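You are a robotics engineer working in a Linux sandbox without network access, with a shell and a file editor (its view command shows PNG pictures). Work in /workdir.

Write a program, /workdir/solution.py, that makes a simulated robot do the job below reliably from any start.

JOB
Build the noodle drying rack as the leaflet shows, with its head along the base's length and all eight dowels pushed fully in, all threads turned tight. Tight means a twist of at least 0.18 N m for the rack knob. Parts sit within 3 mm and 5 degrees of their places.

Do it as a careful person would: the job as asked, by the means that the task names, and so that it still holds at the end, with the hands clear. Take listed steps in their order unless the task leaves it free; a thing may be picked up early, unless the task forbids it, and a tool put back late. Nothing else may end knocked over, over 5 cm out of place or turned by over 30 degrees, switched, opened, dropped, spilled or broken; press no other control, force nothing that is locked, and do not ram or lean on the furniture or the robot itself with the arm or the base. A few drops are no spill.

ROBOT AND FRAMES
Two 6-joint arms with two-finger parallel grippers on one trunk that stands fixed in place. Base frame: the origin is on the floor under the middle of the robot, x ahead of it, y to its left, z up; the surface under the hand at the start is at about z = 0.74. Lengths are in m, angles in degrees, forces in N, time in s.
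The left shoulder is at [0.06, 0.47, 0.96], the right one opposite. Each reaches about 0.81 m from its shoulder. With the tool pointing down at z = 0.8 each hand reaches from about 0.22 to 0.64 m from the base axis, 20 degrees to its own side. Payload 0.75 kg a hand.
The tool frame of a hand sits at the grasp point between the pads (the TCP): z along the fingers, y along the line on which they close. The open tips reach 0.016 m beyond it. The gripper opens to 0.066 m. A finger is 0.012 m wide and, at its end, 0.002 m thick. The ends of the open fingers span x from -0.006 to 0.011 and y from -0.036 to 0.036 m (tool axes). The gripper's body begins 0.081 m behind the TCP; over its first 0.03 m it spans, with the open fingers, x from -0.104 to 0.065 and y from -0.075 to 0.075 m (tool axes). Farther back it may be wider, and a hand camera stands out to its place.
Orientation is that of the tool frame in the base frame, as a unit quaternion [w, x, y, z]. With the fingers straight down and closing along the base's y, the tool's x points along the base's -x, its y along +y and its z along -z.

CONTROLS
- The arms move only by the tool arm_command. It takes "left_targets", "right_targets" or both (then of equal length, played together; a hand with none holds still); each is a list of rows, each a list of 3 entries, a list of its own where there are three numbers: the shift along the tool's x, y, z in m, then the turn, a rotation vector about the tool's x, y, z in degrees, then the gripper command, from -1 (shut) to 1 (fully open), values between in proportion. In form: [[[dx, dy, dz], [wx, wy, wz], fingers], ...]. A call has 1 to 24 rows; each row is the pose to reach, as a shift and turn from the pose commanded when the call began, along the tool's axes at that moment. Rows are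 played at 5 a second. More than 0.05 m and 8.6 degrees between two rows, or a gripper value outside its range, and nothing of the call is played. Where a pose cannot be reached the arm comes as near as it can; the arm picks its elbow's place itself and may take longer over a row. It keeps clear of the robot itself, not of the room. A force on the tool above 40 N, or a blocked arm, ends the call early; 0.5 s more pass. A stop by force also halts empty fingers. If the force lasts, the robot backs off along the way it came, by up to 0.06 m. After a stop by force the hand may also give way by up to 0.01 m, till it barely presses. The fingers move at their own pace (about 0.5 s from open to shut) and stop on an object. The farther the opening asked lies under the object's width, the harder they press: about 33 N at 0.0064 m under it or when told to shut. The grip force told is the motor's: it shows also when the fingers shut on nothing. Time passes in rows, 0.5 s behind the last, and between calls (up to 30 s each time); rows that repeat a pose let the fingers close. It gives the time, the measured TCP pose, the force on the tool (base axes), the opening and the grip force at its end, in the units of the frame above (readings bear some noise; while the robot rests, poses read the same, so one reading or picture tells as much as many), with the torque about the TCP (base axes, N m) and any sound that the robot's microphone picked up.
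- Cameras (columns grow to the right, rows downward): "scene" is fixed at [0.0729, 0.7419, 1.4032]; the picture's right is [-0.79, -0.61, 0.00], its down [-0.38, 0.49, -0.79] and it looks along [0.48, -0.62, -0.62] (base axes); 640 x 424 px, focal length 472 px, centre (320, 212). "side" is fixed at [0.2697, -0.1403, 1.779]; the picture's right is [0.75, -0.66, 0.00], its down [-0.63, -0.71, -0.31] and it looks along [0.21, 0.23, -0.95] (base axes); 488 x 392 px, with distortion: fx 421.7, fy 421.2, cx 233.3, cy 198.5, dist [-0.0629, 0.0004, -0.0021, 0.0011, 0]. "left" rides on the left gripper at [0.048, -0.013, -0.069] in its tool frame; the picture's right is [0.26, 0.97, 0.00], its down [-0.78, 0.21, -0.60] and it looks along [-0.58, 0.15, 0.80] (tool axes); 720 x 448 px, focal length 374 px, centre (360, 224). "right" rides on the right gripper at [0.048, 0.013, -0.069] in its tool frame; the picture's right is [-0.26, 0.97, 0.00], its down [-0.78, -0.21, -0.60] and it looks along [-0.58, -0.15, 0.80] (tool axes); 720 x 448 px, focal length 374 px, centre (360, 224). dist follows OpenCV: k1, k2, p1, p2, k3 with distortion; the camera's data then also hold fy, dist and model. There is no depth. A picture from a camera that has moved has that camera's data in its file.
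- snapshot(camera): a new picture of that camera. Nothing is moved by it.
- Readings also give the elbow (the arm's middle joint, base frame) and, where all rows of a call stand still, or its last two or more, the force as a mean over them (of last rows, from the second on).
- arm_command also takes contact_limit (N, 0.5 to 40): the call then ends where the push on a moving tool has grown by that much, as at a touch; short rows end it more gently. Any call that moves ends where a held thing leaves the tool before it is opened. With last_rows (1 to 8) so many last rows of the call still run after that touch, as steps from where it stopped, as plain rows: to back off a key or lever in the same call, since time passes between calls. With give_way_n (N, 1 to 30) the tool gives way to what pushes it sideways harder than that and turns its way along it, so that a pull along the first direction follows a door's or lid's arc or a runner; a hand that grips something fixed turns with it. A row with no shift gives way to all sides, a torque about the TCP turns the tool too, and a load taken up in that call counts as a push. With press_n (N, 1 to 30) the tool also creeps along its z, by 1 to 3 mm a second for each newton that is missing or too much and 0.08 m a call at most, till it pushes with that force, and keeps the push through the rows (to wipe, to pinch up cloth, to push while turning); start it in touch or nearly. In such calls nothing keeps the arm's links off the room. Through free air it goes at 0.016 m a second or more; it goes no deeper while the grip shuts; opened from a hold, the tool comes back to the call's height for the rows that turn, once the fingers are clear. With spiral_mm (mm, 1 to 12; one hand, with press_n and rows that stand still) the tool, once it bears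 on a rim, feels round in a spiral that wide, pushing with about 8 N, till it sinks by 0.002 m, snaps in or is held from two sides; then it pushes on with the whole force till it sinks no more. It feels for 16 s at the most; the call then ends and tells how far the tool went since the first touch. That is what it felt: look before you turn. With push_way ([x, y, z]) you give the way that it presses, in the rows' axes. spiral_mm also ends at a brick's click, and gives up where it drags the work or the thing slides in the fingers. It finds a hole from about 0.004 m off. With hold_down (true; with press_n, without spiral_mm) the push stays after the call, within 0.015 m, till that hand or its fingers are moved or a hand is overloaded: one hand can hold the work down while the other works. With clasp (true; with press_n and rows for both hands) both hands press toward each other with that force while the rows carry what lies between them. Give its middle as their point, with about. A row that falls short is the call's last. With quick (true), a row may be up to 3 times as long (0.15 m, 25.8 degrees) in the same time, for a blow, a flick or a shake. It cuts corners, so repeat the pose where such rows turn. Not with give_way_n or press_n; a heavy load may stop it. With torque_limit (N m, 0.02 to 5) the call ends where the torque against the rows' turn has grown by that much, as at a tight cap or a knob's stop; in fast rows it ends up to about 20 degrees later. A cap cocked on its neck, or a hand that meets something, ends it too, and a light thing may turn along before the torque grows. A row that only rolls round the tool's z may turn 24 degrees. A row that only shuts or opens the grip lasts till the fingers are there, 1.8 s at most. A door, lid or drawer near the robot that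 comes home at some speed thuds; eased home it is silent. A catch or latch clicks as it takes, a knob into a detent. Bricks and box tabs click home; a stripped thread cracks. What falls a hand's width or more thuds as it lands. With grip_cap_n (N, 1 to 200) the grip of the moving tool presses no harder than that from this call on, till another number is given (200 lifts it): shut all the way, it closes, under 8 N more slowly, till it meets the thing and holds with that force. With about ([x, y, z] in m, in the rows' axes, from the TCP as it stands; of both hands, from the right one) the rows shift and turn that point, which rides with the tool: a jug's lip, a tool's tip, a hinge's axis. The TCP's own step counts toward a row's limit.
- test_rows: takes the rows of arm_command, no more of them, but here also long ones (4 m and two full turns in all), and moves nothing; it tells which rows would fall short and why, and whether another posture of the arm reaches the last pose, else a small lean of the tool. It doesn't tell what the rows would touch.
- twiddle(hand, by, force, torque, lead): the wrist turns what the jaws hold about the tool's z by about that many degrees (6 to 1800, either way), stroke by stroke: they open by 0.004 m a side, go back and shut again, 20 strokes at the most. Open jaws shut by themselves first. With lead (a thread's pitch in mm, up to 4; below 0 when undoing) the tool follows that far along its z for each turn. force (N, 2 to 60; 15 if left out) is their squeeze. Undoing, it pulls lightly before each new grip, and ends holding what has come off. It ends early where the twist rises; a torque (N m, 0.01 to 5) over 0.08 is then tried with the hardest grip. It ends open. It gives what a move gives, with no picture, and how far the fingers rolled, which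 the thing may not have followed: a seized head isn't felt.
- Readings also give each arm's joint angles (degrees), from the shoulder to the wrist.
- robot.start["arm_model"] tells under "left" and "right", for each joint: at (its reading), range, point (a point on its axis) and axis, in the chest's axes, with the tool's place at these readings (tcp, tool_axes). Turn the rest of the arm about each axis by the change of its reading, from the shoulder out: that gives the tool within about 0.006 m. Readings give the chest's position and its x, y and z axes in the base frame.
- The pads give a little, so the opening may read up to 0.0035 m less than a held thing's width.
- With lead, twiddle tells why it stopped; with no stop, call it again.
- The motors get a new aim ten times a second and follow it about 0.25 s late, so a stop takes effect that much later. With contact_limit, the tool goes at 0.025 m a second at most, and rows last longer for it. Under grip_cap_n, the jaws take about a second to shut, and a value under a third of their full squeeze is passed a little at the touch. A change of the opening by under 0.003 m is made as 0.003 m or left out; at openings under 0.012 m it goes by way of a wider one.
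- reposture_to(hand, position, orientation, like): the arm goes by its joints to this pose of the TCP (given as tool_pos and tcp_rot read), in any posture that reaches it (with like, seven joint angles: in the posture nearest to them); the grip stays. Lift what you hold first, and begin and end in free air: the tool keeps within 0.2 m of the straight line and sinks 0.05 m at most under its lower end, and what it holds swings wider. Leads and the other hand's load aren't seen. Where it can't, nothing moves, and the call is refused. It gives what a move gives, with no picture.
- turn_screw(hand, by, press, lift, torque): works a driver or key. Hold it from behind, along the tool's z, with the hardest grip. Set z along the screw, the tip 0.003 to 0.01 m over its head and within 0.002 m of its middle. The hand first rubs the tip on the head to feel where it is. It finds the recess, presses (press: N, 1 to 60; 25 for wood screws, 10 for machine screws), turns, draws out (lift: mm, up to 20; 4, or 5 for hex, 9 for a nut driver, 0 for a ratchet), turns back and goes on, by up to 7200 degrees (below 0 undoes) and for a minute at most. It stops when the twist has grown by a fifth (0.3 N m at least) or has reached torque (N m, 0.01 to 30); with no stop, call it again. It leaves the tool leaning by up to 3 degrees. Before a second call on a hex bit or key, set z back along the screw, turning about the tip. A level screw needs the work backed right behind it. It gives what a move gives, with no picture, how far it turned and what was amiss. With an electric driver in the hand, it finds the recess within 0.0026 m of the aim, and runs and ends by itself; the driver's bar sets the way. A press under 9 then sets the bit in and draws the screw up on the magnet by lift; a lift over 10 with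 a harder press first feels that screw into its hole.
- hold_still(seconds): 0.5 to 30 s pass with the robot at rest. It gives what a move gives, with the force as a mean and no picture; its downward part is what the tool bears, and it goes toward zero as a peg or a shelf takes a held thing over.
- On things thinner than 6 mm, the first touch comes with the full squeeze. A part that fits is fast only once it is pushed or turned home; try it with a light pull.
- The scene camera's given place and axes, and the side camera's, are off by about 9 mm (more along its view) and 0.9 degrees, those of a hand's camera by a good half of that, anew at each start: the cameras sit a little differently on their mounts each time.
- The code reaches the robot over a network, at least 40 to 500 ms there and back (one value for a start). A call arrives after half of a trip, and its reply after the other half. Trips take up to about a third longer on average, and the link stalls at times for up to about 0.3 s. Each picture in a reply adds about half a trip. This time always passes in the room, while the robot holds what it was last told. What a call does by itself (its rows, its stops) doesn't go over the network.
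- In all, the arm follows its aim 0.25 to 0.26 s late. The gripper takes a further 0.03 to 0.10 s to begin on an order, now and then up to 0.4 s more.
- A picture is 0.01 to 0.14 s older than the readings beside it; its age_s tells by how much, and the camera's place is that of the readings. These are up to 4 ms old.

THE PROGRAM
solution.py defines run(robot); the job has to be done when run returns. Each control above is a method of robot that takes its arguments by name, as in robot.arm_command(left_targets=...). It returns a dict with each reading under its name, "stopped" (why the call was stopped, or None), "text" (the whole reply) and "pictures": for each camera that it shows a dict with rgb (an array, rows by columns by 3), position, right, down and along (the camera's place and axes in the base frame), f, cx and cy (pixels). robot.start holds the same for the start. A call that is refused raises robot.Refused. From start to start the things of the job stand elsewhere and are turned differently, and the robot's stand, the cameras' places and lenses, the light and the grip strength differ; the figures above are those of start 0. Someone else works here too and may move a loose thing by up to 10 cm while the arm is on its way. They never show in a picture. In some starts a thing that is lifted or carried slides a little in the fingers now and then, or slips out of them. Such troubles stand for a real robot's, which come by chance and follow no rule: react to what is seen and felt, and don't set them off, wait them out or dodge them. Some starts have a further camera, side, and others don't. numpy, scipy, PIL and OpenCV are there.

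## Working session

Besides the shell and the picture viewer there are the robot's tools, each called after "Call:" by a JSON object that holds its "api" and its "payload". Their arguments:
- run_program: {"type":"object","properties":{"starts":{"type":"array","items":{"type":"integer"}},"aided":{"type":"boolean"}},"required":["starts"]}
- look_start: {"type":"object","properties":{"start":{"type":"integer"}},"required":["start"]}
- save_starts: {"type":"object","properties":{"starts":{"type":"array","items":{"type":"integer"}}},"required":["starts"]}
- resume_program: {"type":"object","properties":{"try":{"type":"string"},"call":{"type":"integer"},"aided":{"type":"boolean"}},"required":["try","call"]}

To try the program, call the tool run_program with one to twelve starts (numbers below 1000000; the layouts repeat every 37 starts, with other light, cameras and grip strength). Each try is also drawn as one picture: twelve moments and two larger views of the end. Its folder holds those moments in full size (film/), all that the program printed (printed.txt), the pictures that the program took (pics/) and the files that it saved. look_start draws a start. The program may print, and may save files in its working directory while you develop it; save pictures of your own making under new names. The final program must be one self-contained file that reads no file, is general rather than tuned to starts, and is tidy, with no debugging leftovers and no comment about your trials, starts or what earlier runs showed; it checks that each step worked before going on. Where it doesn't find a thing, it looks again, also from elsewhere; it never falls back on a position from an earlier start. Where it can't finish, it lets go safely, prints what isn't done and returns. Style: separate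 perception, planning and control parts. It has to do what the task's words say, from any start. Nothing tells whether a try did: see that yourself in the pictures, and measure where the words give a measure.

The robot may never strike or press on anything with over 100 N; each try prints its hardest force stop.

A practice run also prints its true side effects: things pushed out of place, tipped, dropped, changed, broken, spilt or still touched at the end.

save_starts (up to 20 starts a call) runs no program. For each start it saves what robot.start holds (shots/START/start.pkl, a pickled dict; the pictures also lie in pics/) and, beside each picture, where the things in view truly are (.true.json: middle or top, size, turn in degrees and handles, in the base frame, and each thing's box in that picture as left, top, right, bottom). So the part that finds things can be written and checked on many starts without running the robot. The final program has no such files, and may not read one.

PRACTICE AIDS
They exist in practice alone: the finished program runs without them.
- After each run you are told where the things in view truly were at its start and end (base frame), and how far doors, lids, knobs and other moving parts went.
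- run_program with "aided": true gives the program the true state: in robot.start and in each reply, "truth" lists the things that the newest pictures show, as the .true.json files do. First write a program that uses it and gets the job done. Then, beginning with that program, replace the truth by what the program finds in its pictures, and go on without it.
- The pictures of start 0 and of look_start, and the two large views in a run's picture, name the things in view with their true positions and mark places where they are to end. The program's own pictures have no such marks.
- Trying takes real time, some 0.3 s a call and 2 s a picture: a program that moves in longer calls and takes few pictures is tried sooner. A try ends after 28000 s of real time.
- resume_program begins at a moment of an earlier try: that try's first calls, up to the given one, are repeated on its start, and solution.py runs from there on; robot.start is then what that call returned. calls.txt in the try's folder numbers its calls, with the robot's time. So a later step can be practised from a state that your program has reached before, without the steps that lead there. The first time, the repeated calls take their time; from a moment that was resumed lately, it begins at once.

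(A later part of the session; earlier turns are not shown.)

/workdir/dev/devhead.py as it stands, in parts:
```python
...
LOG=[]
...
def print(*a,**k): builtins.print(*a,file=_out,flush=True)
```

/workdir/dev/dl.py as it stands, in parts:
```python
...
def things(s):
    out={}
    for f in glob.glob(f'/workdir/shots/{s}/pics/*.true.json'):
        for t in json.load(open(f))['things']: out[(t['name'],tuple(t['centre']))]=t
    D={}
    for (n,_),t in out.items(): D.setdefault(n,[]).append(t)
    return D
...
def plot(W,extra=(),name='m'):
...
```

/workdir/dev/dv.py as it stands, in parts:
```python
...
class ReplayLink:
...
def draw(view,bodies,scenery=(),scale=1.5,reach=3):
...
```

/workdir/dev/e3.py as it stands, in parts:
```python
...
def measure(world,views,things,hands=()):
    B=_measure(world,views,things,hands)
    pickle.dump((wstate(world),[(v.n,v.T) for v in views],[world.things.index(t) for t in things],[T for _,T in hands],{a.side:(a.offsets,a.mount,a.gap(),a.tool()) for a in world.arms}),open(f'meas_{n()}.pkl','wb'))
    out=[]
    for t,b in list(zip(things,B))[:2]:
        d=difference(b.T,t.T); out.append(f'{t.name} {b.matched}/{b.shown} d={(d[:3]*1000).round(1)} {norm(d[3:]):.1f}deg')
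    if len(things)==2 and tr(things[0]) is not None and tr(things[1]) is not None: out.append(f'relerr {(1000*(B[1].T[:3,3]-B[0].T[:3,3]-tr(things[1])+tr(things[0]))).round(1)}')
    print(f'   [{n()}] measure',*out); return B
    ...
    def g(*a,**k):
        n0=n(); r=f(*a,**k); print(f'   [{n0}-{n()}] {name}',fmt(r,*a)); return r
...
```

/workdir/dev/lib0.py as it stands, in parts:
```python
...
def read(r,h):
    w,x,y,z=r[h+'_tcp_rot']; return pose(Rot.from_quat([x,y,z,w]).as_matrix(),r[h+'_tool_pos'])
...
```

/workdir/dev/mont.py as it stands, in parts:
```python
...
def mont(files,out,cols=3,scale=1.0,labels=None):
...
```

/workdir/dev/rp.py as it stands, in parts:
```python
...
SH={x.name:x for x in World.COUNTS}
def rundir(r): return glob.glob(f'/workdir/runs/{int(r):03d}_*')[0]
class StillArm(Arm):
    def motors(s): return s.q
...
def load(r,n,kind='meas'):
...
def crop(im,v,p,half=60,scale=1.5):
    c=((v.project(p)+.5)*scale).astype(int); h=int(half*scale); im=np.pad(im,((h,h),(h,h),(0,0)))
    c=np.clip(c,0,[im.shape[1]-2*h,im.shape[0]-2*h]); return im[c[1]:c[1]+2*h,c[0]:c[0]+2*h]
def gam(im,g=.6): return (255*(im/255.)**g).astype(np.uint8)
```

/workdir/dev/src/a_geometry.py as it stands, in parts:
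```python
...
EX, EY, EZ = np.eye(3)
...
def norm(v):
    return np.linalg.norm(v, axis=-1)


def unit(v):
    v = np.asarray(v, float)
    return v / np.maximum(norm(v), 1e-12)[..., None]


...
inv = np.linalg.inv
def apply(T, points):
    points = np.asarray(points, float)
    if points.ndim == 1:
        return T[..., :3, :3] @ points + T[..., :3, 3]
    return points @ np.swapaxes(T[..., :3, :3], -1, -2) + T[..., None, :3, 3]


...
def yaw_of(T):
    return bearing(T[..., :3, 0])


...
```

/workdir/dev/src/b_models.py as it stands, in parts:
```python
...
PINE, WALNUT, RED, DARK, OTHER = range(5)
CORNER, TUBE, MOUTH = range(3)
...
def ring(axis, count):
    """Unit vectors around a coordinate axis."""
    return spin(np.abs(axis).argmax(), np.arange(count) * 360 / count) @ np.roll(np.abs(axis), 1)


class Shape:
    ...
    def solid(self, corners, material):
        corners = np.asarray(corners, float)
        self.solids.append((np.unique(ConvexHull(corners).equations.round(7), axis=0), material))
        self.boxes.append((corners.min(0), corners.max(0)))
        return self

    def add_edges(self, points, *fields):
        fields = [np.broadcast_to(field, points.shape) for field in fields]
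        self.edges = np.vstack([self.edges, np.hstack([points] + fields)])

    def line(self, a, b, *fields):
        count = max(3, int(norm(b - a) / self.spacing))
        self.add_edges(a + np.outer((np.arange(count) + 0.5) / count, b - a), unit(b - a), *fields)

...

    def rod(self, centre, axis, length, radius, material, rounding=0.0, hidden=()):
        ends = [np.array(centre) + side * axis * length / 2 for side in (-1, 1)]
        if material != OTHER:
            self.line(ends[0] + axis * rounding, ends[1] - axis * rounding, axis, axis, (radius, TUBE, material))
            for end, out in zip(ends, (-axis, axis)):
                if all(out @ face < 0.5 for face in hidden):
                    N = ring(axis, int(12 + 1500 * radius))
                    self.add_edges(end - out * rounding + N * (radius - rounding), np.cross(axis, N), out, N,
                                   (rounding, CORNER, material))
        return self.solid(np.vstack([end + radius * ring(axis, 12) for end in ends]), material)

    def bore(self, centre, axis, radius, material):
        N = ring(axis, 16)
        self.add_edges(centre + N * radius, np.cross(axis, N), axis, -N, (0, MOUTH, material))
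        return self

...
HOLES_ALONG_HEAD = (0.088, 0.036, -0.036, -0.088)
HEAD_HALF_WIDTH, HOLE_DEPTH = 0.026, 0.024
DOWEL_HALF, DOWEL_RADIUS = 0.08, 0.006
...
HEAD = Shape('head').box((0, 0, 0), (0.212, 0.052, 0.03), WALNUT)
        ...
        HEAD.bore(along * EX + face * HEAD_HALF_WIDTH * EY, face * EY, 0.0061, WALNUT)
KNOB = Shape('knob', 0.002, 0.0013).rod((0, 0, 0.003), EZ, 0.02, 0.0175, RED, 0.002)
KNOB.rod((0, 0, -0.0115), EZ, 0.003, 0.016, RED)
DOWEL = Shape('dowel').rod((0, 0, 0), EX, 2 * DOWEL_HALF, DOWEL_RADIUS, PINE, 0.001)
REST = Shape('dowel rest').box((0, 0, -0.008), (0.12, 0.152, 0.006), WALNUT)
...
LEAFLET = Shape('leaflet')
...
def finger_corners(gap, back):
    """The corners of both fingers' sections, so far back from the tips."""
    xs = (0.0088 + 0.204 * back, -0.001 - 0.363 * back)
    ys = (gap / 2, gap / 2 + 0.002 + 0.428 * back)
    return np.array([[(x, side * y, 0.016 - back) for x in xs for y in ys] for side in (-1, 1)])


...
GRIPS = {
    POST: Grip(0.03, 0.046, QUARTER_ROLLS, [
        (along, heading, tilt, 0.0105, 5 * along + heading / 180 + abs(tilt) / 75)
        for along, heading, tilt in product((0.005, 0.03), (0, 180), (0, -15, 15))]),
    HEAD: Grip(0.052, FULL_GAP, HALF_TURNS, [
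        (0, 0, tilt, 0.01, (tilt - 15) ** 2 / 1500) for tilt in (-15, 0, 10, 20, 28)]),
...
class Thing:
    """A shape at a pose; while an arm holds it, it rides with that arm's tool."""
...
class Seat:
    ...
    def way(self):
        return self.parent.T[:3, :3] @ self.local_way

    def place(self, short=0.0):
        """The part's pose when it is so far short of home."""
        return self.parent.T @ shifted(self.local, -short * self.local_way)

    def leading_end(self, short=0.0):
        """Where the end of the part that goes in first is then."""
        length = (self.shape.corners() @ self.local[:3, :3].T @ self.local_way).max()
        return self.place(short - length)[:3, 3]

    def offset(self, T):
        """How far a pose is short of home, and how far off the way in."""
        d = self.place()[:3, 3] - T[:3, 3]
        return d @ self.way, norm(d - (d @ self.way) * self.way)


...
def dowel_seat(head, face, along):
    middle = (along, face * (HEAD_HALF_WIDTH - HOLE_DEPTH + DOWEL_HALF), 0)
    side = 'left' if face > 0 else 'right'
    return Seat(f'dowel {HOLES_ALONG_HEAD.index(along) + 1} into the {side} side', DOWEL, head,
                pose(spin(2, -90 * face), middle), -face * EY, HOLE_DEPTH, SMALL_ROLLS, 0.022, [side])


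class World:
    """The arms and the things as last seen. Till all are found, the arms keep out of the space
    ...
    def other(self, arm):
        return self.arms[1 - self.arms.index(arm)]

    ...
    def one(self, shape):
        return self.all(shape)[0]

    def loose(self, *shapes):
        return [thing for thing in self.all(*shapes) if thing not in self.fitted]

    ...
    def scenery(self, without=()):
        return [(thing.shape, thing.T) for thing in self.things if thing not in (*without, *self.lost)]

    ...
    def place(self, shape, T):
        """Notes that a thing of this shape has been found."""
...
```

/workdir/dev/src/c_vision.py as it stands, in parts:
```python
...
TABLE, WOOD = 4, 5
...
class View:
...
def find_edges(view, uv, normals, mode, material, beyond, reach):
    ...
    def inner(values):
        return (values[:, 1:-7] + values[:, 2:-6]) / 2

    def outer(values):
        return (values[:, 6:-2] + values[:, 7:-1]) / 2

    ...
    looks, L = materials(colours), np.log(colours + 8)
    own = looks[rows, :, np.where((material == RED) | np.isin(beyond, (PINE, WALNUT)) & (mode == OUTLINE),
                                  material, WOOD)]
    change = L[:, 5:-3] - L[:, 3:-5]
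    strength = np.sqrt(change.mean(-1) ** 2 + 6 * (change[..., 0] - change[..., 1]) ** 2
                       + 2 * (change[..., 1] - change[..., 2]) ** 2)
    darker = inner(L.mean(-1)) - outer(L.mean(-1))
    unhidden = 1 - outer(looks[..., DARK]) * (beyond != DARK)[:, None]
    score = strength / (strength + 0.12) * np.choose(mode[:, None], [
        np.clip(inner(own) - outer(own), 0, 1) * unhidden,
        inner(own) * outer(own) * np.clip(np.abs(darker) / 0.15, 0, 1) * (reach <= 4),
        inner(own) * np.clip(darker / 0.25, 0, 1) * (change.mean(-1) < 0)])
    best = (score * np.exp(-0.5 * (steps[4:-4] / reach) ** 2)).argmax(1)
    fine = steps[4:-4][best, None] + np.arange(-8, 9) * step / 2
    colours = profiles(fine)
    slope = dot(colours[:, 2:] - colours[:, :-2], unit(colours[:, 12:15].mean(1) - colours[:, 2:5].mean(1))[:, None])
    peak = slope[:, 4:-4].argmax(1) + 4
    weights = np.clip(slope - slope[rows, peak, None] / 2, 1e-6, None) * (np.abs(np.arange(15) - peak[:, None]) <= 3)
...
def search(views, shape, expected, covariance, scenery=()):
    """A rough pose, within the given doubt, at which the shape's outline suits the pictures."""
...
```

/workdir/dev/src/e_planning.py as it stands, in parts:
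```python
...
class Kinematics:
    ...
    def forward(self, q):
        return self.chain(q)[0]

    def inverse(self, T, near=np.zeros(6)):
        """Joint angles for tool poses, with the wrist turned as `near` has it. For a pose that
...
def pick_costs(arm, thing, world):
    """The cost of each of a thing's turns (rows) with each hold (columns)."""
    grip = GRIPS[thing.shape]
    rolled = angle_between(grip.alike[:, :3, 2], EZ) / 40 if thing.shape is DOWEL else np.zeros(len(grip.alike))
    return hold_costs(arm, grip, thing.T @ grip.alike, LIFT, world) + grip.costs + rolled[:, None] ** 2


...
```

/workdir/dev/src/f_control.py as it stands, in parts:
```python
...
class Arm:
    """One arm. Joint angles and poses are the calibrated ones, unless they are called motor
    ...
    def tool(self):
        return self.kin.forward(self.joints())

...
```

```bash
cd /workdir/runs; tail -45 019_start0/solution.py | cut -c1-220; head -c 5000 019_start0/printed.txt; ls 019_start0 020_start0
```

```text
    return f"t={r.get('t')} stopped={r['stopped']} "+' | '.join(keep)[:600]
OFF=np.array([.004,.004,0])
def arms(robot):
    if robot.start['t']>0:
        s0=pickle.load(open('/workdir/shots/0/start.pkl','rb')); robot.start['arm_model']=s0['arm_model']; robot.start['pictures']=s0['pictures']
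    link=Link(robot); L,R=Arm(link,'left'),Arm(link,'right')
    x=pickle.load(open('/workdir/dev/x0.pkl','rb')); L.offsets=x[:6]; R.offsets=x[15:21]
    if robot.start['t']>0:
        for a in(L,R):
            a.resync(); a.opening=0 if a.reading('grip_force')>5 else a.gap()
    return link,L,R
def travel(a,q,**o):
    q0=a.joints(); n=int(np.abs(q-q0).max()/5)+1
    return a.follow([q0+(q-q0)*(i+1)/n for i in range(n)],**o)
def show(link,tag,a,T,names,cam='side',r=None):
    link.picture(cam)
    s=[(t['centre'],t['yaw'],t['tilt']) for n in names for t in truth(link,n)]
    print(len(LOG),tag,difference(a.tool(),T)[:3]*1000,difference(a.tool(),T)[3:],'F',a.force(),a.reading('ft_torque'),a.gap(),a.reading('grip_force'),*s,brief(r) if r else '')
def lookat(p,eye,side):
    z=unit(np.array(p)-eye); h=bearing(z); t=np.degrees(np.arccos(-z[2]))
    R=hand_axes(h,t-22); return pose(R,np.array(eye)-R@CAMERA_MOUNT[side][:3,3])
def tpos(link,name,cam,i=0):
    link.picture(cam); t=truth(link,name)[i]; return np.array(t['centre']),t['yaw']
def both(L,R,TL,TR,step=.002,hold=3,**o):
    al,_=L.plan_aims(L.straight(TL,step)); ar,_=R.plan_aims(R.straight(TR,step)); n=max(len(al),len(ar))+hold
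    al+=[al[-1]]*(n-len(al)); ar+=[ar[-1]]*(n-len(ar))
    r=L.link.call('arm_command',left_targets=L.rows(al),right_targets=R.rows(ar),**o); L.aim=al[-1]; R.aim=ar[-1]
    return r
def run(robot):
    link,L,R=arms(robot)
    c=np.array([.405,-.059,.955]); yaw=-101; u=spin(2,yaw+180)@EX; l=spin(2,yaw+90)@EX; m=c+.036*l+.026*u
    def dow():
        link.picture('left'); t=max(truth(link,'dowel'),key=lambda t:t['centre'][2]); h=truth(link,'rack head')[0]; d=np.array(t['centre'])-h['centre']
        return np.array([d@u-.106,d@l-.036,d[2]])*1000,t['yaw'],np.round(np.diff(t['foot_top_z'])[0],3),h['centre'],h['yaw'],h['tilt']
    e=dow()[0]/1000; TL=shifted(L.tool(),-e[1]*l-e[2]*EZ-(e[0]-.003)*u); L.settle(TL); print(dow())
    TR=shifted(R.tool(),.004*u); R.glide(TR,.002,learn=False)
    for i in range(22):
        TL=shifted(TL,-.003*u); TR=shifted(TR,.002*u*(i>1))
        for a,T in((L,TL),(R,TR)):
            q=a.solve(T); a.nxt=q-a.offsets+a.lead(q,np.sign(q-a.joints()))
        r=link.call('arm_command',left_targets=L.rows([L.nxt]*4),right_targets=R.rows([R.nxt]*4)); L.aim=L.nxt; R.aim=R.nxt
        f=lambda a,T:np.array([u,l,EZ])@difference(a.tool(),T)[:3]*1000
        print(len(LOG),f(L,TL).round(0),(L.force()@u).round(0),f(R,TR).round(0),(R.force()@u).round(0),*dow(),brief(r)[20:])
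        if r['stopped']: break
    pickle.dump(LOG,open('log.pkl','wb'))
(array([ 3.83, -0.3 ,  0.  ]), -102.0, np.float64(0.016), [0.405, -0.059, 0.955], -101.0, 0)
8 [-1.  0.  3.] 7.0 [-0.  1. -0.] 6.0 [-0.1   0.46  3.  ] -101.0 0.017 [0.405, -0.059, 0.955] -101.0 0  
10 [0. 1. 2.] 6.0 [0. 1. 1.] -6.0 [-2.25 -0.14  2.  ] -102.0 0.018 [0.406, -0.059, 0.955] -101.0 0  
12 [1. 1. 2.] 6.0 [0. 3. 2.] -7.0 [-6.18  0.63  1.  ] -102.0 0.017 [0.406, -0.057, 0.955] -101.0 1  
14 [1. 1. 2.] 7.0 [-0.  0.  0.] -0.0 [-10.29   0.41   1.  ] -102.0 0.017 [0.406, -0.056, 0.955] -100.0 1  
16 [2. 2. 1.] 9.0 [-1.  3.  1.] -11.0 [-15.39   0.38   1.  ] -102.0 0.017 [0.407, -0.054, 0.955] -100.0 2  
18 [4. 5. 1.] 11.0 [-3.  3. -1.] -5.0 [-15.01   2.34   1.  ] -103.0 0.017 [0.408, -0.055, 0.955] -100.0 2  
20 [ 7.  5. -0.] -2.0 [-4.  5.  0.] -15.0 [-16.18   1.55   0.  ] -103.0 0.016 [0.409, -0.054, 0.955] -100.0 2  
22 [10.  6. -1.] 14.0 [-5.  6. -1.] -17.0 [-17.17   1.74   0.  ] -102.0 0.016 [0.41, -0.053, 0.955] -100.0 2  
24 [12.  8. -2.] 17.0 [-7.  8. -2.] -19.0 [-18.15   1.93  -1.  ] -103.0 0.015 [0.412, -0.053, 0.956] -100.0 2  
26 [14.  9. -2.] 18.0 [-8. 10. -2.] -21.0 [-20.11   2.32  -2.  ] -103.0 0.015 [0.413, -0.052, 0.956] -101.0 2  
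28 [17. 11. -3.] 16.0 [-9. 11. -2.] -22.0 [-21.09   2.51  -2.  ] -104.0 0.015 [0.414, -0.052, 0.956] -102.0 2  
30 [20. 12. -3.] 12.0 [-11.  12.  -3.] -23.0 [-21.88   3.68  -1.  ] -104.0 0.015 [0.414, -0.051, 0.956] -102.0 2  
32 [22. 14. -3.] 24.0 [-12.  14.  -3.] -27.0 [-23.85   4.06  -2.  ] -104.0 0.015 [0.417, -0.05, 0.956] -103.0 3  
34 [25. 14. -3.] 12.0 [-13.  15.  -4.] -26.0 [-24.04   3.08  -2.  ] -104.0 0.014 [0.417, -0.049, 0.956] -102.0 3  
36 [28. 17. -3.] 27.0 [-15.  16.  -5.] -31.0 [-23.85   4.06  -2.  ] -104.0 0.015 [0.42, -0.05, 0.957] -103.0 3  
38 [31. 18. -5.] 28.0 [-16.  17.  -5.] -31.0 [-24.04   3.08  -3.  ] -103.0 0.016 [0.422, -0.049, 0.957] -103.0 4  
40 [34. 21. -6.] 29.0 [-17.  19.  -5.] -33.0 [-24.04   3.08  -6.  ] -103.0 0.019 [0.425, -0.049, 0.959] -103.0 5  
42 [35. 22. -6.] 30.0 [-18.  21.  -4.] -33.0 [-24.04   3.08  -5.  ] -103.0 0.018 [0.427, -0.047, 0.96] -103.0 5  
44 [37. 24. -6.] 32.0 [-19.  21.  -4.] -34.0 [-25.21   2.29  -5.  ] -103.0 0.017 [0.429, -0.047, 0.96] -103.0 6  
46 [39. 25. -6.] 31.0 [-20.  22.  -4.] -34.0 [-24.23   2.1   -3.  ] -102.0 0.015 [0.431, -0.046, 0.959] -103.0 5  
48 [40. 27. -7.] 32.0 [-18.  20.  -5.] -33.0 [-23.44   0.92   0.  ] -101.0 0.016 [0.435, -0.044, 0.955] -103.0 1  
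50 [43. 29. -8.] 32.0 [-18.  21.  -4.] -34.0 [-24.42   1.12  -1.  ] -101.0 0.015 [0.437, -0.042, 0.956] -103.0 2  
019_start0:
calls.txt
film
film.png
log.pkl
pics
printed.txt
solution.py

020_start0:
calls.txt
film
film.png
log.pkl
pics
printed.txt
solution.py
```

```bash
cd /workdir/dev; cp -r src old/src_028; python3 - <<'EOF'
import re
p='src/b_models.py'; s=open(p).read()
old=s[s.index("    def rod(self"):s.index("    def bore(self")]
new='''    def rod(self, centre, axis, length, radius, material, chamfer=0.0):
        """A round bar whose ends may be chamfered."""
        ends, N = np.array([-axis, axis]), ring(axis, int(12 + 1500 * radius))
        shoulders, faces = centre + ends * (length / 2 - chamfer), centre + ends * length / 2
        if material != OTHER:
            self.line(*shoulders, axis, axis, (radius, TUBE, material))
            for out, shoulder, face in zip(ends, shoulders, faces):
                slope = unit(N + out) if chamfer else out
                self.add_edges(shoulder + N * radius, np.cross(axis, N), N, slope, (0, CORNER, material))
                if chamfer:
                    self.add_edges(face + N * (radius - chamfer), np.cross(axis, N), slope, out, (0, CORNER, material))
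        N = ring(axis, 12)
        return self.solid(np.vstack([*(shoulders[:, None] + radius * N), *(faces[:, None] + (radius - chamfer) * N)]),
                          material)

'''
s=s.replace(old,new)
s=s.replace("HEAD_HALF_WIDTH, HOLE_DEPTH = 0.026, 0.024","HEAD_HALF_WIDTH, HOLE_DEPTH = 0.026, 0.0228")
s=s.replace("DOWEL_RADIUS, PINE, 0.001)","DOWEL_RADIUS, PINE, 0.0018)")
s=s.replace("0.02, 0.0175, RED, 0.002)","0.02, 0.0175, RED, 0.0012)")
s=s.replace("ys = (gap / 2, gap / 2 + 0.002 + 0.428 * back)","ys = (gap / 2 + 0.085 * back, gap / 2 + 0.002 + 0.428 * back)")
open(p,'w').write(s)
EOF
cat > t11.py <<'EOF'
from rp import *
r=sys.argv[1]; ims=[];L=[]
_fit=fit
def fit(views,bodies,*a,**k):
    # keep the given views for drawing
    out=_fit(views,bodies,*a,**k); return out
for n in sys.argv[3:]:
    W,V,th,H=load(r,n); B=measure(W,V,th,H)
    for v in V:
        if sys.argv[2]=='f': ims.append(gam(draw(v,B,W.scenery(th)+H,scale=1),.7))
        else: ims.append(gam(crop(draw(v,B,W.scenery(th)+H,scale=4),v,apply(B[1].T,.085*EX),45,4),.7))
        L.append(f'{n} {v.arm.side}')
    s=[dowel_seat(Thing(HEAD,B[0].T),f,a) for f in(1,-1) for a in HOLES_ALONG_HEAD]
    tip=apply(B[1].T,.08*EX); s=min(s,key=lambda s:norm(s.leading_end(.03)-tip))
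    print(n,[(b.matched,b.shown) for b in B],(inv(s.place())@np.r_[tip,1])[:3]*1000-[80,0,0], 'sd',np.sqrt(np.diag(B[0].covariance))*[1e3,1e3,1e3,1,1,1])
mont(ims,'/workdir/v/m.jpg',2 if sys.argv[2]=='f' else 4,1,L)
EOF
export OMP_NUM_THREADS=1 OPENBLAS_NUM_THREADS=1; python3 t11.py 28 c 369 375 517 524 578 583
```

```text
369 [(np.int64(99), np.int64(100)), (np.int64(79), np.int64(82))] [-43.686   0.301   0.215] sd [0.416 1.397 0.496 0.423 0.397 0.278]
375 [(np.int64(91), np.int64(96)), (np.int64(60), np.int64(72))] [-21.709   1.244   0.474] sd [0.801 1.33  0.576 0.432 0.468 0.28 ]
517 [(np.int64(106), np.int64(124)), (np.int64(70), np.int64(82))] [-41.442   2.132  -2.328] sd [0.365 1.51  0.675 0.472 0.391 0.282]
524 [(np.int64(83), np.int64(118)), (np.int64(69), np.int64(82))] [-23.738   1.13   -0.42 ] sd [0.393 1.475 0.555 0.571 0.23  0.296]
578 [(np.int64(115), np.int64(129)), (np.int64(57), np.int64(72))] [-43.83    0.117   1.516] sd [0.542 0.938 0.267 0.531 0.161 0.303]
583 [(np.int64(55), np.int64(83)), (np.int64(58), np.int64(81))] [-21.47   -1.613  -0.757] sd [2.473 2.042 0.668 0.849 0.33  0.392]
```

View /workdir/v/m.jpg

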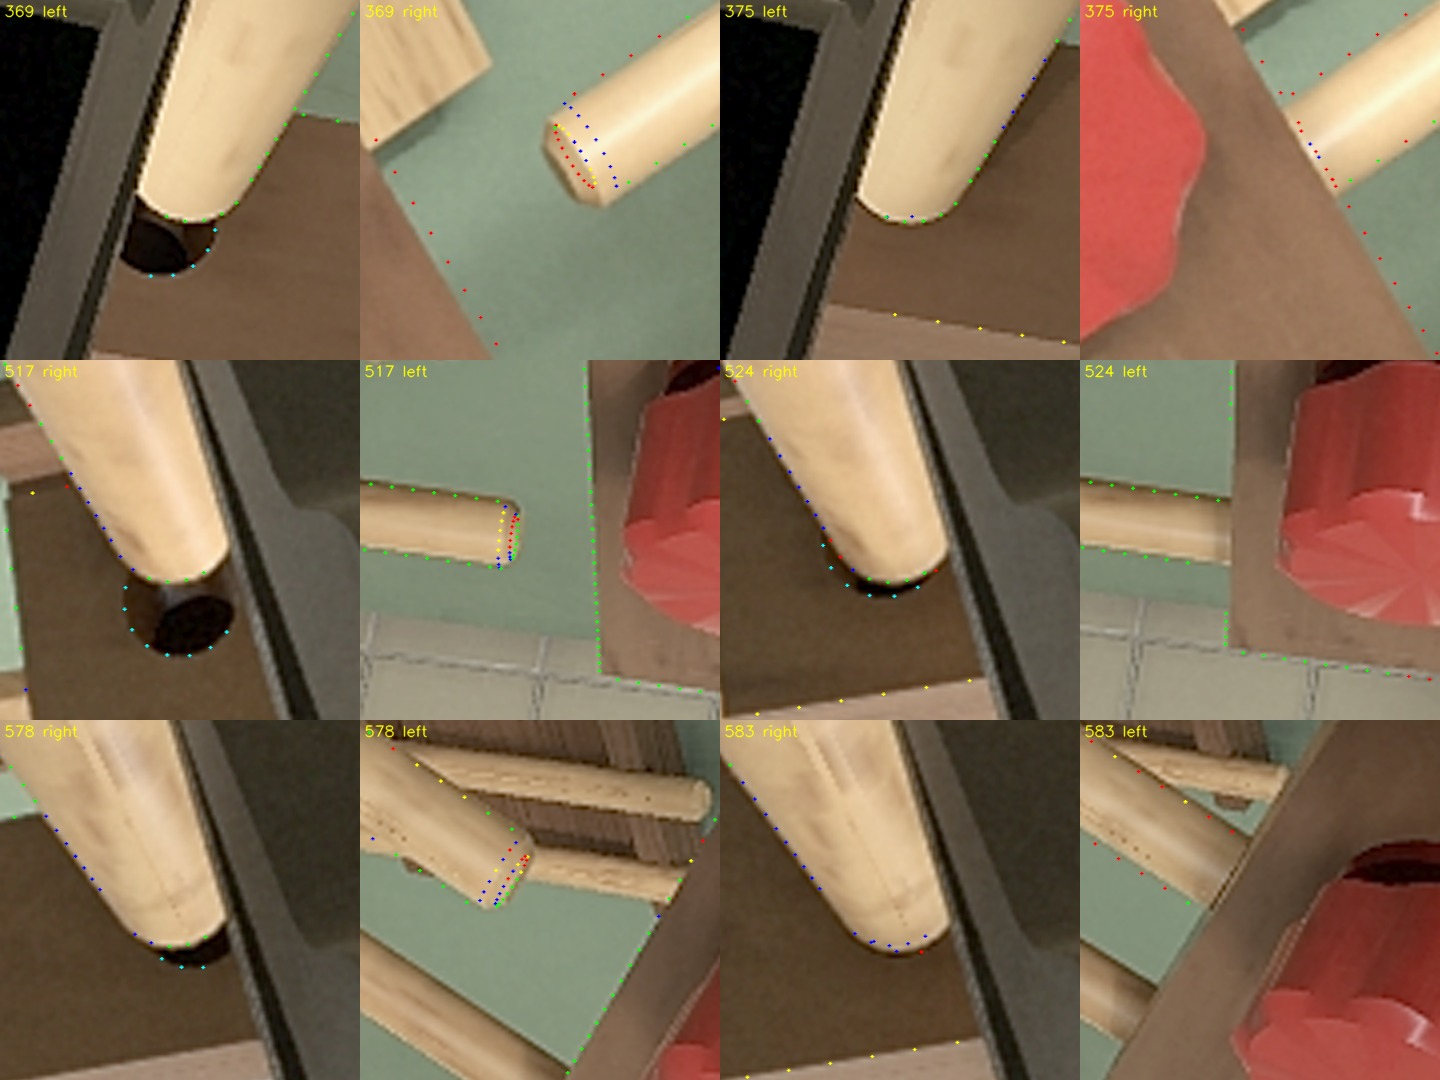

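```bash
cd /workdir/dev; python3 - <<'EOF'
p='src/c_vision.py'; s=open(p).read()
s=s.replace('''    score = strength / (strength + 0.12) * np.choose(mode[:, None], [
        np.clip(inner(own) - outer(own), 0, 1) * unhidden,''','''    paler = ((material == PINE) & (beyond == WALNUT)) * 1 - ((material == WALNUT) & (beyond == PINE))
    two_woods = inner(looks[..., WOOD]) * outer(looks[..., WOOD]) * paler[:, None] * darker / 0.6
    score = strength / (strength + 0.12) * np.choose(mode[:, None], [
        np.clip(np.maximum(inner(own) - outer(own), two_woods), 0, 1) * unhidden,''')
open(p,'w').write(s)
p='src/b_models.py'; s=open(p).read()
s=s.replace("N = ring(axis, 16)\n","N = ring(axis, 28)\n").replace("ring(axis, int(12 + 1500 * radius))","ring(axis, int(18 + 1200 * radius))")
open(p,'w').write(s)
EOF
cat > t14.py <<'EOF'
from rp import *
import re
r=sys.argv[1]; d=rundir(r); st0,LOG=pickle.load(open(d+'/log.pkl','rb')); txt=open(d+'/out.txt').read().split('\n')
c0=int(re.search(r'call (\d+)',txt[0])[1])
for i,l in enumerate(txt):
    m=re.search(r'\[(\d+)-(\d+)\] line_up',l)
    if not m or 'dowel' not in txt[i-1]: continue
    n=int(re.search(r'\[(\d+)\]',txt[i-1])[1]); W,V,th,H=load(r,n); B=measure(W,V,th,H)
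    a=th[1].holder; local=inv(a.tool())@B[1].T; out=[]
    s=[dowel_seat(Thing(HEAD,B[0].T),f,x) for f in(1,-1) for x in HOLES_ALONG_HEAD]
    s=min(s,key=lambda s:norm(s.leading_end(.03)-apply(B[1].T,.08*EX)))
    for k in(n,int(m[2]),int(m[2])+1):
        a.link.readings=LOG[k-c0-1][2]; T=a.kin.forward(Arm.motors(a)+a.offsets)@local
        out.append(((inv(s.place())@np.r_[apply(T,.08*EX),1])[:3]*1000-[80,0,0]).round(1))
    n2=int(re.search(r'\[(\d+)\]',txt[i+2])[1]); W,V,th,H=load(r,n2); B2=measure(W,V,th,H)
    s2=dowel_seat(Thing(HEAD,B2[0].T),np.sign(s.local[1,3]),s.local[0,3])
    print(n,[(int(b.matched),int(b.shown)) for b in B],*out,'| after',((inv(s2.place())@np.r_[apply(B2[1].T,.08*EX),1])[:3]*1000-[80,0,0]).round(1),txt[i+3].split('inspect')[-1],'MISS' if 'missed' in txt[i+4] else '')
EOF
export OMP_NUM_THREADS=1 OPENBLAS_NUM_THREADS=1; python3 t14.py 28;python3 t14.py 26
```

```text
Traceback (most recent call last):
  File "/workdir/dev/t14.py", line 13, in <module>
    a.link.readings=LOG[k-c0-1][2]; T=a.kin.forward(Arm.motors(a)+a.offsets)@local
                                                    ~~~~~~~~~~^^^
  File "/workdir/dev/src/f_control.py", line 38, in motors
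    told = np.array(self.reading('joint angles'))[Kinematics.USED]
                    ~~~~~~~~~~~~^^^^^^^^^^^^^^^^
  File "/workdir/dev/src/f_control.py", line 35, in reading
    return self.link.readings[f'{self.side}_{name}']
           ~~~~~~~~~~~~~~~~~~^^^^^^^^^^^^^^^^^^^^^^^
KeyError: 'left_joint angles'
Traceback (most recent call last):
  File "/workdir/dev/t14.py", line 13, in <module>
    a.link.readings=LOG[k-c0-1][2]; T=a.kin.forward(Arm.motors(a)+a.offsets)@local
                                                    ~~~~~~~~~~^^^
  File "/workdir/dev/src/f_control.py", line 38, in motors
    told = np.array(self.reading('joint angles'))[Kinematics.USED]
                    ~~~~~~~~~~~~^^^^^^^^^^^^^^^^
  File "/workdir/dev/src/f_control.py", line 35, in reading
    return self.link.readings[f'{self.side}_{name}']
           ~~~~~~~~~~~~~~~~~~^^^^^^^^^^^^^^^^^^^^^^^
KeyError: 'left_joint angles'
```

```bash
cd /workdir/dev; sed -i "s/a.link.readings=LOG\[k-c0-1\]\[2\];/a.link.readings=[x[2] for x in LOG[:k-c0] if 'left_joint angles' in x[2]][-1];/" t14.py; export OMP_NUM_THREADS=1 OPENBLAS_NUM_THREADS=1; python3 t14.py 28;python3 t14.py 26
```

```text
369 [(102, 104), (84, 86)] [-43.7   0.3   0.3] [-27.2   0.1   1.4] [-19.5   4.7   1. ] | after [-21.7   1.2   0.5]  [24.27  1.  ] MISS
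380 [(88, 92), (81, 87)] [-41.8   2.9   0.9] [-26.6  -0.1   1.4] [-17.5   3.1  -0.1] | after [-17.    1.5  -1.4]  [18.79  1.06] 
424 [(132, 138), (58, 73)] [-47.8   0.4  -1. ] [-29.2  -0.9   1.3] [-17.2  -1.6   2.6] | after [-16.8   0.6  -1. ]  [17.69  2.16] 
470 [(162, 167), (77, 84)] [-41.1  -1.   -3.3] [-23.1  -0.1   1.9] [-13.5  -0.9   0.5] | after [-18.1   0.1  -0.7]  [19.5   0.77] 
517 [(112, 131), (83, 85)] [-41.3   2.1  -2.3] [-26.3   1.6   0.3] [-16.6  -0.5  -0.5] | after [-23.8   1.1  -0.4]  [24.34  2.23] MISS
529 [(92, 116), (85, 93)] [-37.9   0.6   0.5] [-26.1   1.    0.8] [-14.   -0.    0.3] | after [-14.4  -0.7   0.1]  [15.45  0.16] 
578 [(122, 139), (68, 76)] [-43.9   0.    1.5] [-26.8   0.9   0.6] [-16.1  -2.3   0.5] | after [-19.8  -1.2  -0.6]  [22.51  2.72] MISS
588 [(117, 131), (67, 73)] [-39.2  -0.7   1.7] [-26.9   0.1   1.1] [-16.2  -0.7   0.7] | after [-21.9   0.4  -0.4]  [23.22  1.85] MISS
598 [(110, 127), (64, 74)] [-38.6  -0.7   2. ] [-26.8   0.9   1.4] [-15.7  -0.1   0.9] | after [-17.3  -0.2  -0.4]  [18.19  0.09] 
647 [(111, 129), (61, 68)] [-42.8   1.    1.7] [-26.   -0.5   0.1] [-15.9  -1.9  -0.1] | after [-21.6  -1.4  -0.7]  [22.71  2.82] MISS
658 [(108, 126), (57, 64)] [-38.6  -0.5   0.4] [-26.    0.1   0. ] [-15.5  -0.5   1.2] | after [-19.9  -0.8  -0.1]  [19.6   0.53] 
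325 [(64, 64), (82, 86)] [-42.1  -0.2  -0.8] [-23.6   0.8  -0.2] [-11.2   0.5  -0.7] | after [-15.1   0.2  -0.1]  [16.32  0.71] 
```

```bash
cd /workdir/dev; cat > t15.py <<'EOF'
from rp import *
import re
for r in sys.argv[1:]:
  d=rundir(r); st0,LOG=pickle.load(open(d+'/log.pkl','rb')); txt=open(d+'/out.txt').read().split('\n')
  c0=int(re.search(r'call (\d+)',txt[0])[1])
  for i,l in enumerate(txt):
    m=re.search(r'\[(\d+)-(\d+)\] line_up',l)
    if not m or 'dowel' not in txt[i-1] or 'missed' in txt[i+4]: continue
    n=int(re.search(r'\[(\d+)\]',txt[i-1])[1]); W,V,th,H=load(r,n); B=measure(W,V,th,H)
    a=th[1].holder; b=W.other(a); local=inv(a.tool())@B[1].T; out=[]
    s=[dowel_seat(Thing(HEAD,B[0].T),f,x) for f in(1,-1) for x in HOLES_ALONG_HEAD]
    s=min(s,key=lambda s:norm(s.leading_end(.03)-apply(B[1].T,.08*EX)))
    n3=int(re.search(r'\[(\d+)\]',txt[i+4])[1]); n4=int(re.search(r'\[(\d+)\] press',' '.join(txt[i+4:]))[1])
    for k in range(n3+1,n4):
        R=LOG[k-c0-1][2]
        a.link.readings=R; Ta=a.kin.forward(Arm.motors(a)+a.offsets)@local; Tb=b.kin.forward(Arm.motors(b)+b.offsets)
        out.append(((apply(Tb,(-.001,0,.016))-apply(Ta,.08*EX))@s.way-.0292)*1000)
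    print(n,np.round(out,1))
EOF
export OMP_NUM_THREADS=1 OPENBLAS_NUM_THREADS=1; python3 t15.py 26 28
```

```text
325 [ 20.   13.3  11.   12.6  12.6   9.4   3.4   2.3   2.6   2.8   2.9   1.8   0.   -3.3  -5.4  -8.  -10.6 -13.6]
380 [ 21.2  14.3  14.1   7.    3.1   3.    2.9   3.1   3.2   1.9  -1.2  -3.6  -5.9  -7.5  -8.8 -15. ]
424 [25.3 19.4 18.8 16.  13.3 13.1 11.1 10.5  8.6  7.3  7.2  7.   4.8  1.7  0.4 -3.  -6.4 -9.1]
470 [ 24.   16.9  15.4  11.1   6.    3.4   3.4   3.7   3.7   3.5   2.9   0.6  -2.3  -5.5  -9.3 -13.9]
529 [22.  22.6 22.5 22.4 15.7 15.8 15.3  9.9  4.1  2.3  2.6  2.4  2.5  2.4  2.5 -0.8 -3.7 -5.2 -8.3]
598 [ 25.8  17.2  17.4  14.7  10.1   6.2   2.8   2.8   2.8   2.7   2.8   2.7   0.8  -0.6  -6.4 -14.5]
658 [28.9 20.8 16.9 14.2 10.7  7.   1.6  1.5  1.6  1.6  1.7  1.  -0.6 -2.7 -4.5 -6.5 -8.6]
```

```bash
cd /workdir/dev; cat >> rp.py <<'EOF'
def state(r,i):
    d=rundir(r); st0,_,n,arms,ws=pickle.load(open(f'{d}/state_{i}.pkl','rb')); link=ReplayLink(st0); A={}
    for h,x in zip(('left','right'),arms):
        a=A[h]=StillArm(link,h); a.offsets,a.mount,a.aim,a.trim,a.opening=x[:5]; a.q=a.aim; a.g=a.opening or .011
    W=World(list(A.values()))
    for name,T,local,h,fitted,lost in ws:
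        t=Thing(SH[name],local); t.holder=A.get(h); W.things.append(t); W.fitted+=[t]*fitted; W.lost+=[t]*lost
    return W
EOF
cat > t16.py <<'EOF'
from rp import *
W=state(28,14); d=W.loose(DOWEL)[0]; a=W.arms[1]; g=GRIPS[DOWEL]
print(W.one(LEAFLET).T[:3,3],yaw_of(W.one(LEAFLET).T),things(0).get('leaflet'))
print(pick_costs(a,d,W).T); print(pick_costs(a,d,None).T)
c=pick_costs(a,d,None); i,j=np.unravel_index(c.argmin(),c.shape); q=a.kin.inverse(d.T@g.alike[i]@g.holds[j]); print(q)
plot(W,[(a,q)])
for s in range(37):
    L=things(s).get('leaflet'); print(s,L and (L[0]['centre'],L[0]['yaw'],L[0]['tilt'],L[0]['size']),end=' ')
EOF
python3 t16.py
```

```text
[0.676 0.224 0.74 ] 8.0 None
[[inf inf inf inf inf inf inf inf inf inf inf inf inf inf]
 [inf inf inf inf inf inf inf inf inf inf inf inf inf inf]
 [inf inf inf inf inf inf inf inf inf inf inf inf inf inf]]
[[  inf   inf   inf   inf   inf   inf   inf   inf   inf   inf   inf   inf   inf   inf]
 [  inf   inf   inf   inf   inf   inf   inf   inf   inf   inf   inf   inf   inf 2.901]
 [  inf   inf   inf   inf   inf   inf   inf   inf   inf   inf   inf   inf   inf 2.979]]
[ 32.581  66.664  41.845 -36.945  51.806 116.997]
0 None 1 None 2 ([0.706, -0.067, 0.873], -84.0, 0, [0.42, 0.193, 0.265]) 3 None 4 ([0.79, 0.112, 0.873], -91.0, 0, [0.42, 0.193, 0.265]) 5 None 6 None 7 None 8 None 9 None 10 None 11 None 12 None 13 None 14 None 15 None 16 None 17 None 18 None 19 None 20 None 21 None 22 None 23 None 24 None 25 None 26 None 27 None 28 None 29 None 30 None 31 None 32 None 33 None 34 None 35 ([0.756, 0.033, 0.873], -82.0, 0, [0.42, 0.193, 0.265]) 36 ([0.749, -0.131, 0.873], -86.0, 0, [0.42, 0.193, 0.265]) 
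```

View /workdir/v/m.jpg

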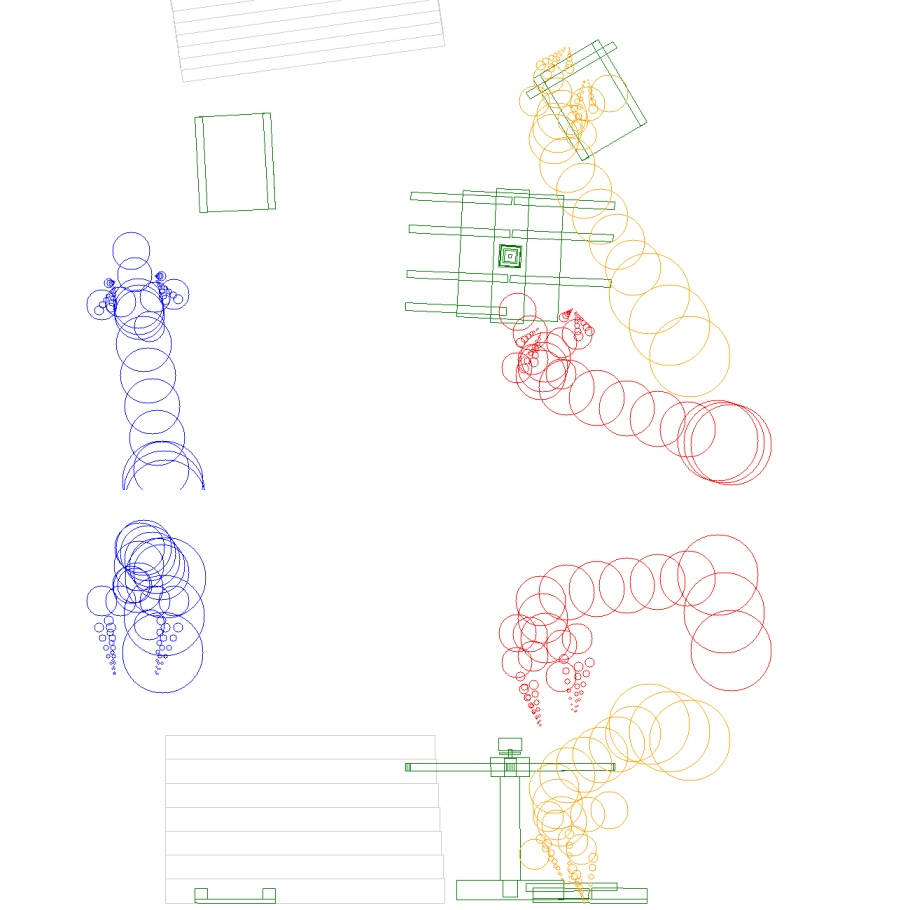

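```bash
cd /workdir/dev; cat > t17.py <<'EOF'
from rp import *
ims=[];L=[]
for r,n in [x.split(':') for x in sys.argv[1:]]:
    W,V,th,H=load(r,n); B=measure(W,V,th,H)
    s=[dowel_seat(Thing(HEAD,B[0].T),f,a) for f in(1,-1) for a in HOLES_ALONG_HEAD]
    s=min(s,key=lambda s:norm(s.place()[:3,3]-B[1].T[:3,3]))
    print(n,[(int(b.matched),int(b.shown)) for b in B],np.array(s.offset(B[1].T))*1000,[np.sqrt(s.way@b.covariance[:3,:3]@s.way).round(4) for b in B])
    for v in V: ims.append(gam(draw(v,B,W.scenery(th)+H,scale=1),.7)); L.append(n)
mont(ims[:6],'/workdir/v/m.jpg',2,1,L)
EOF
python3 t17.py 28:412 28:502 28:563 28:634 28:690 28:459 26:357
```

```text
412 [(56, 94), (80, 80)] [-0.708  1.323] [np.float64(0.0005), np.float64(0.0007)]
502 [(78, 116), (49, 54)] [-1.606  2.508] [np.float64(0.0003), np.float64(0.0012)]
563 [(69, 89), (77, 79)] [-1.937  0.901] [np.float64(0.0006), np.float64(0.0008)]
634 [(100, 140), (51, 62)] [-0.318  0.603] [np.float64(0.0004), np.float64(0.0007)]
690 [(100, 130), (68, 78)] [-3.184  1.895] [np.float64(0.0003), np.float64(0.0012)]
459 [(89, 110), (77, 78)] [-1.946  1.912] [np.float64(0.0002), np.float64(0.0012)]
357 [(52, 73), (78, 79)] [-0.735  1.592] [np.float64(0.001), np.float64(0.0006)]
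```

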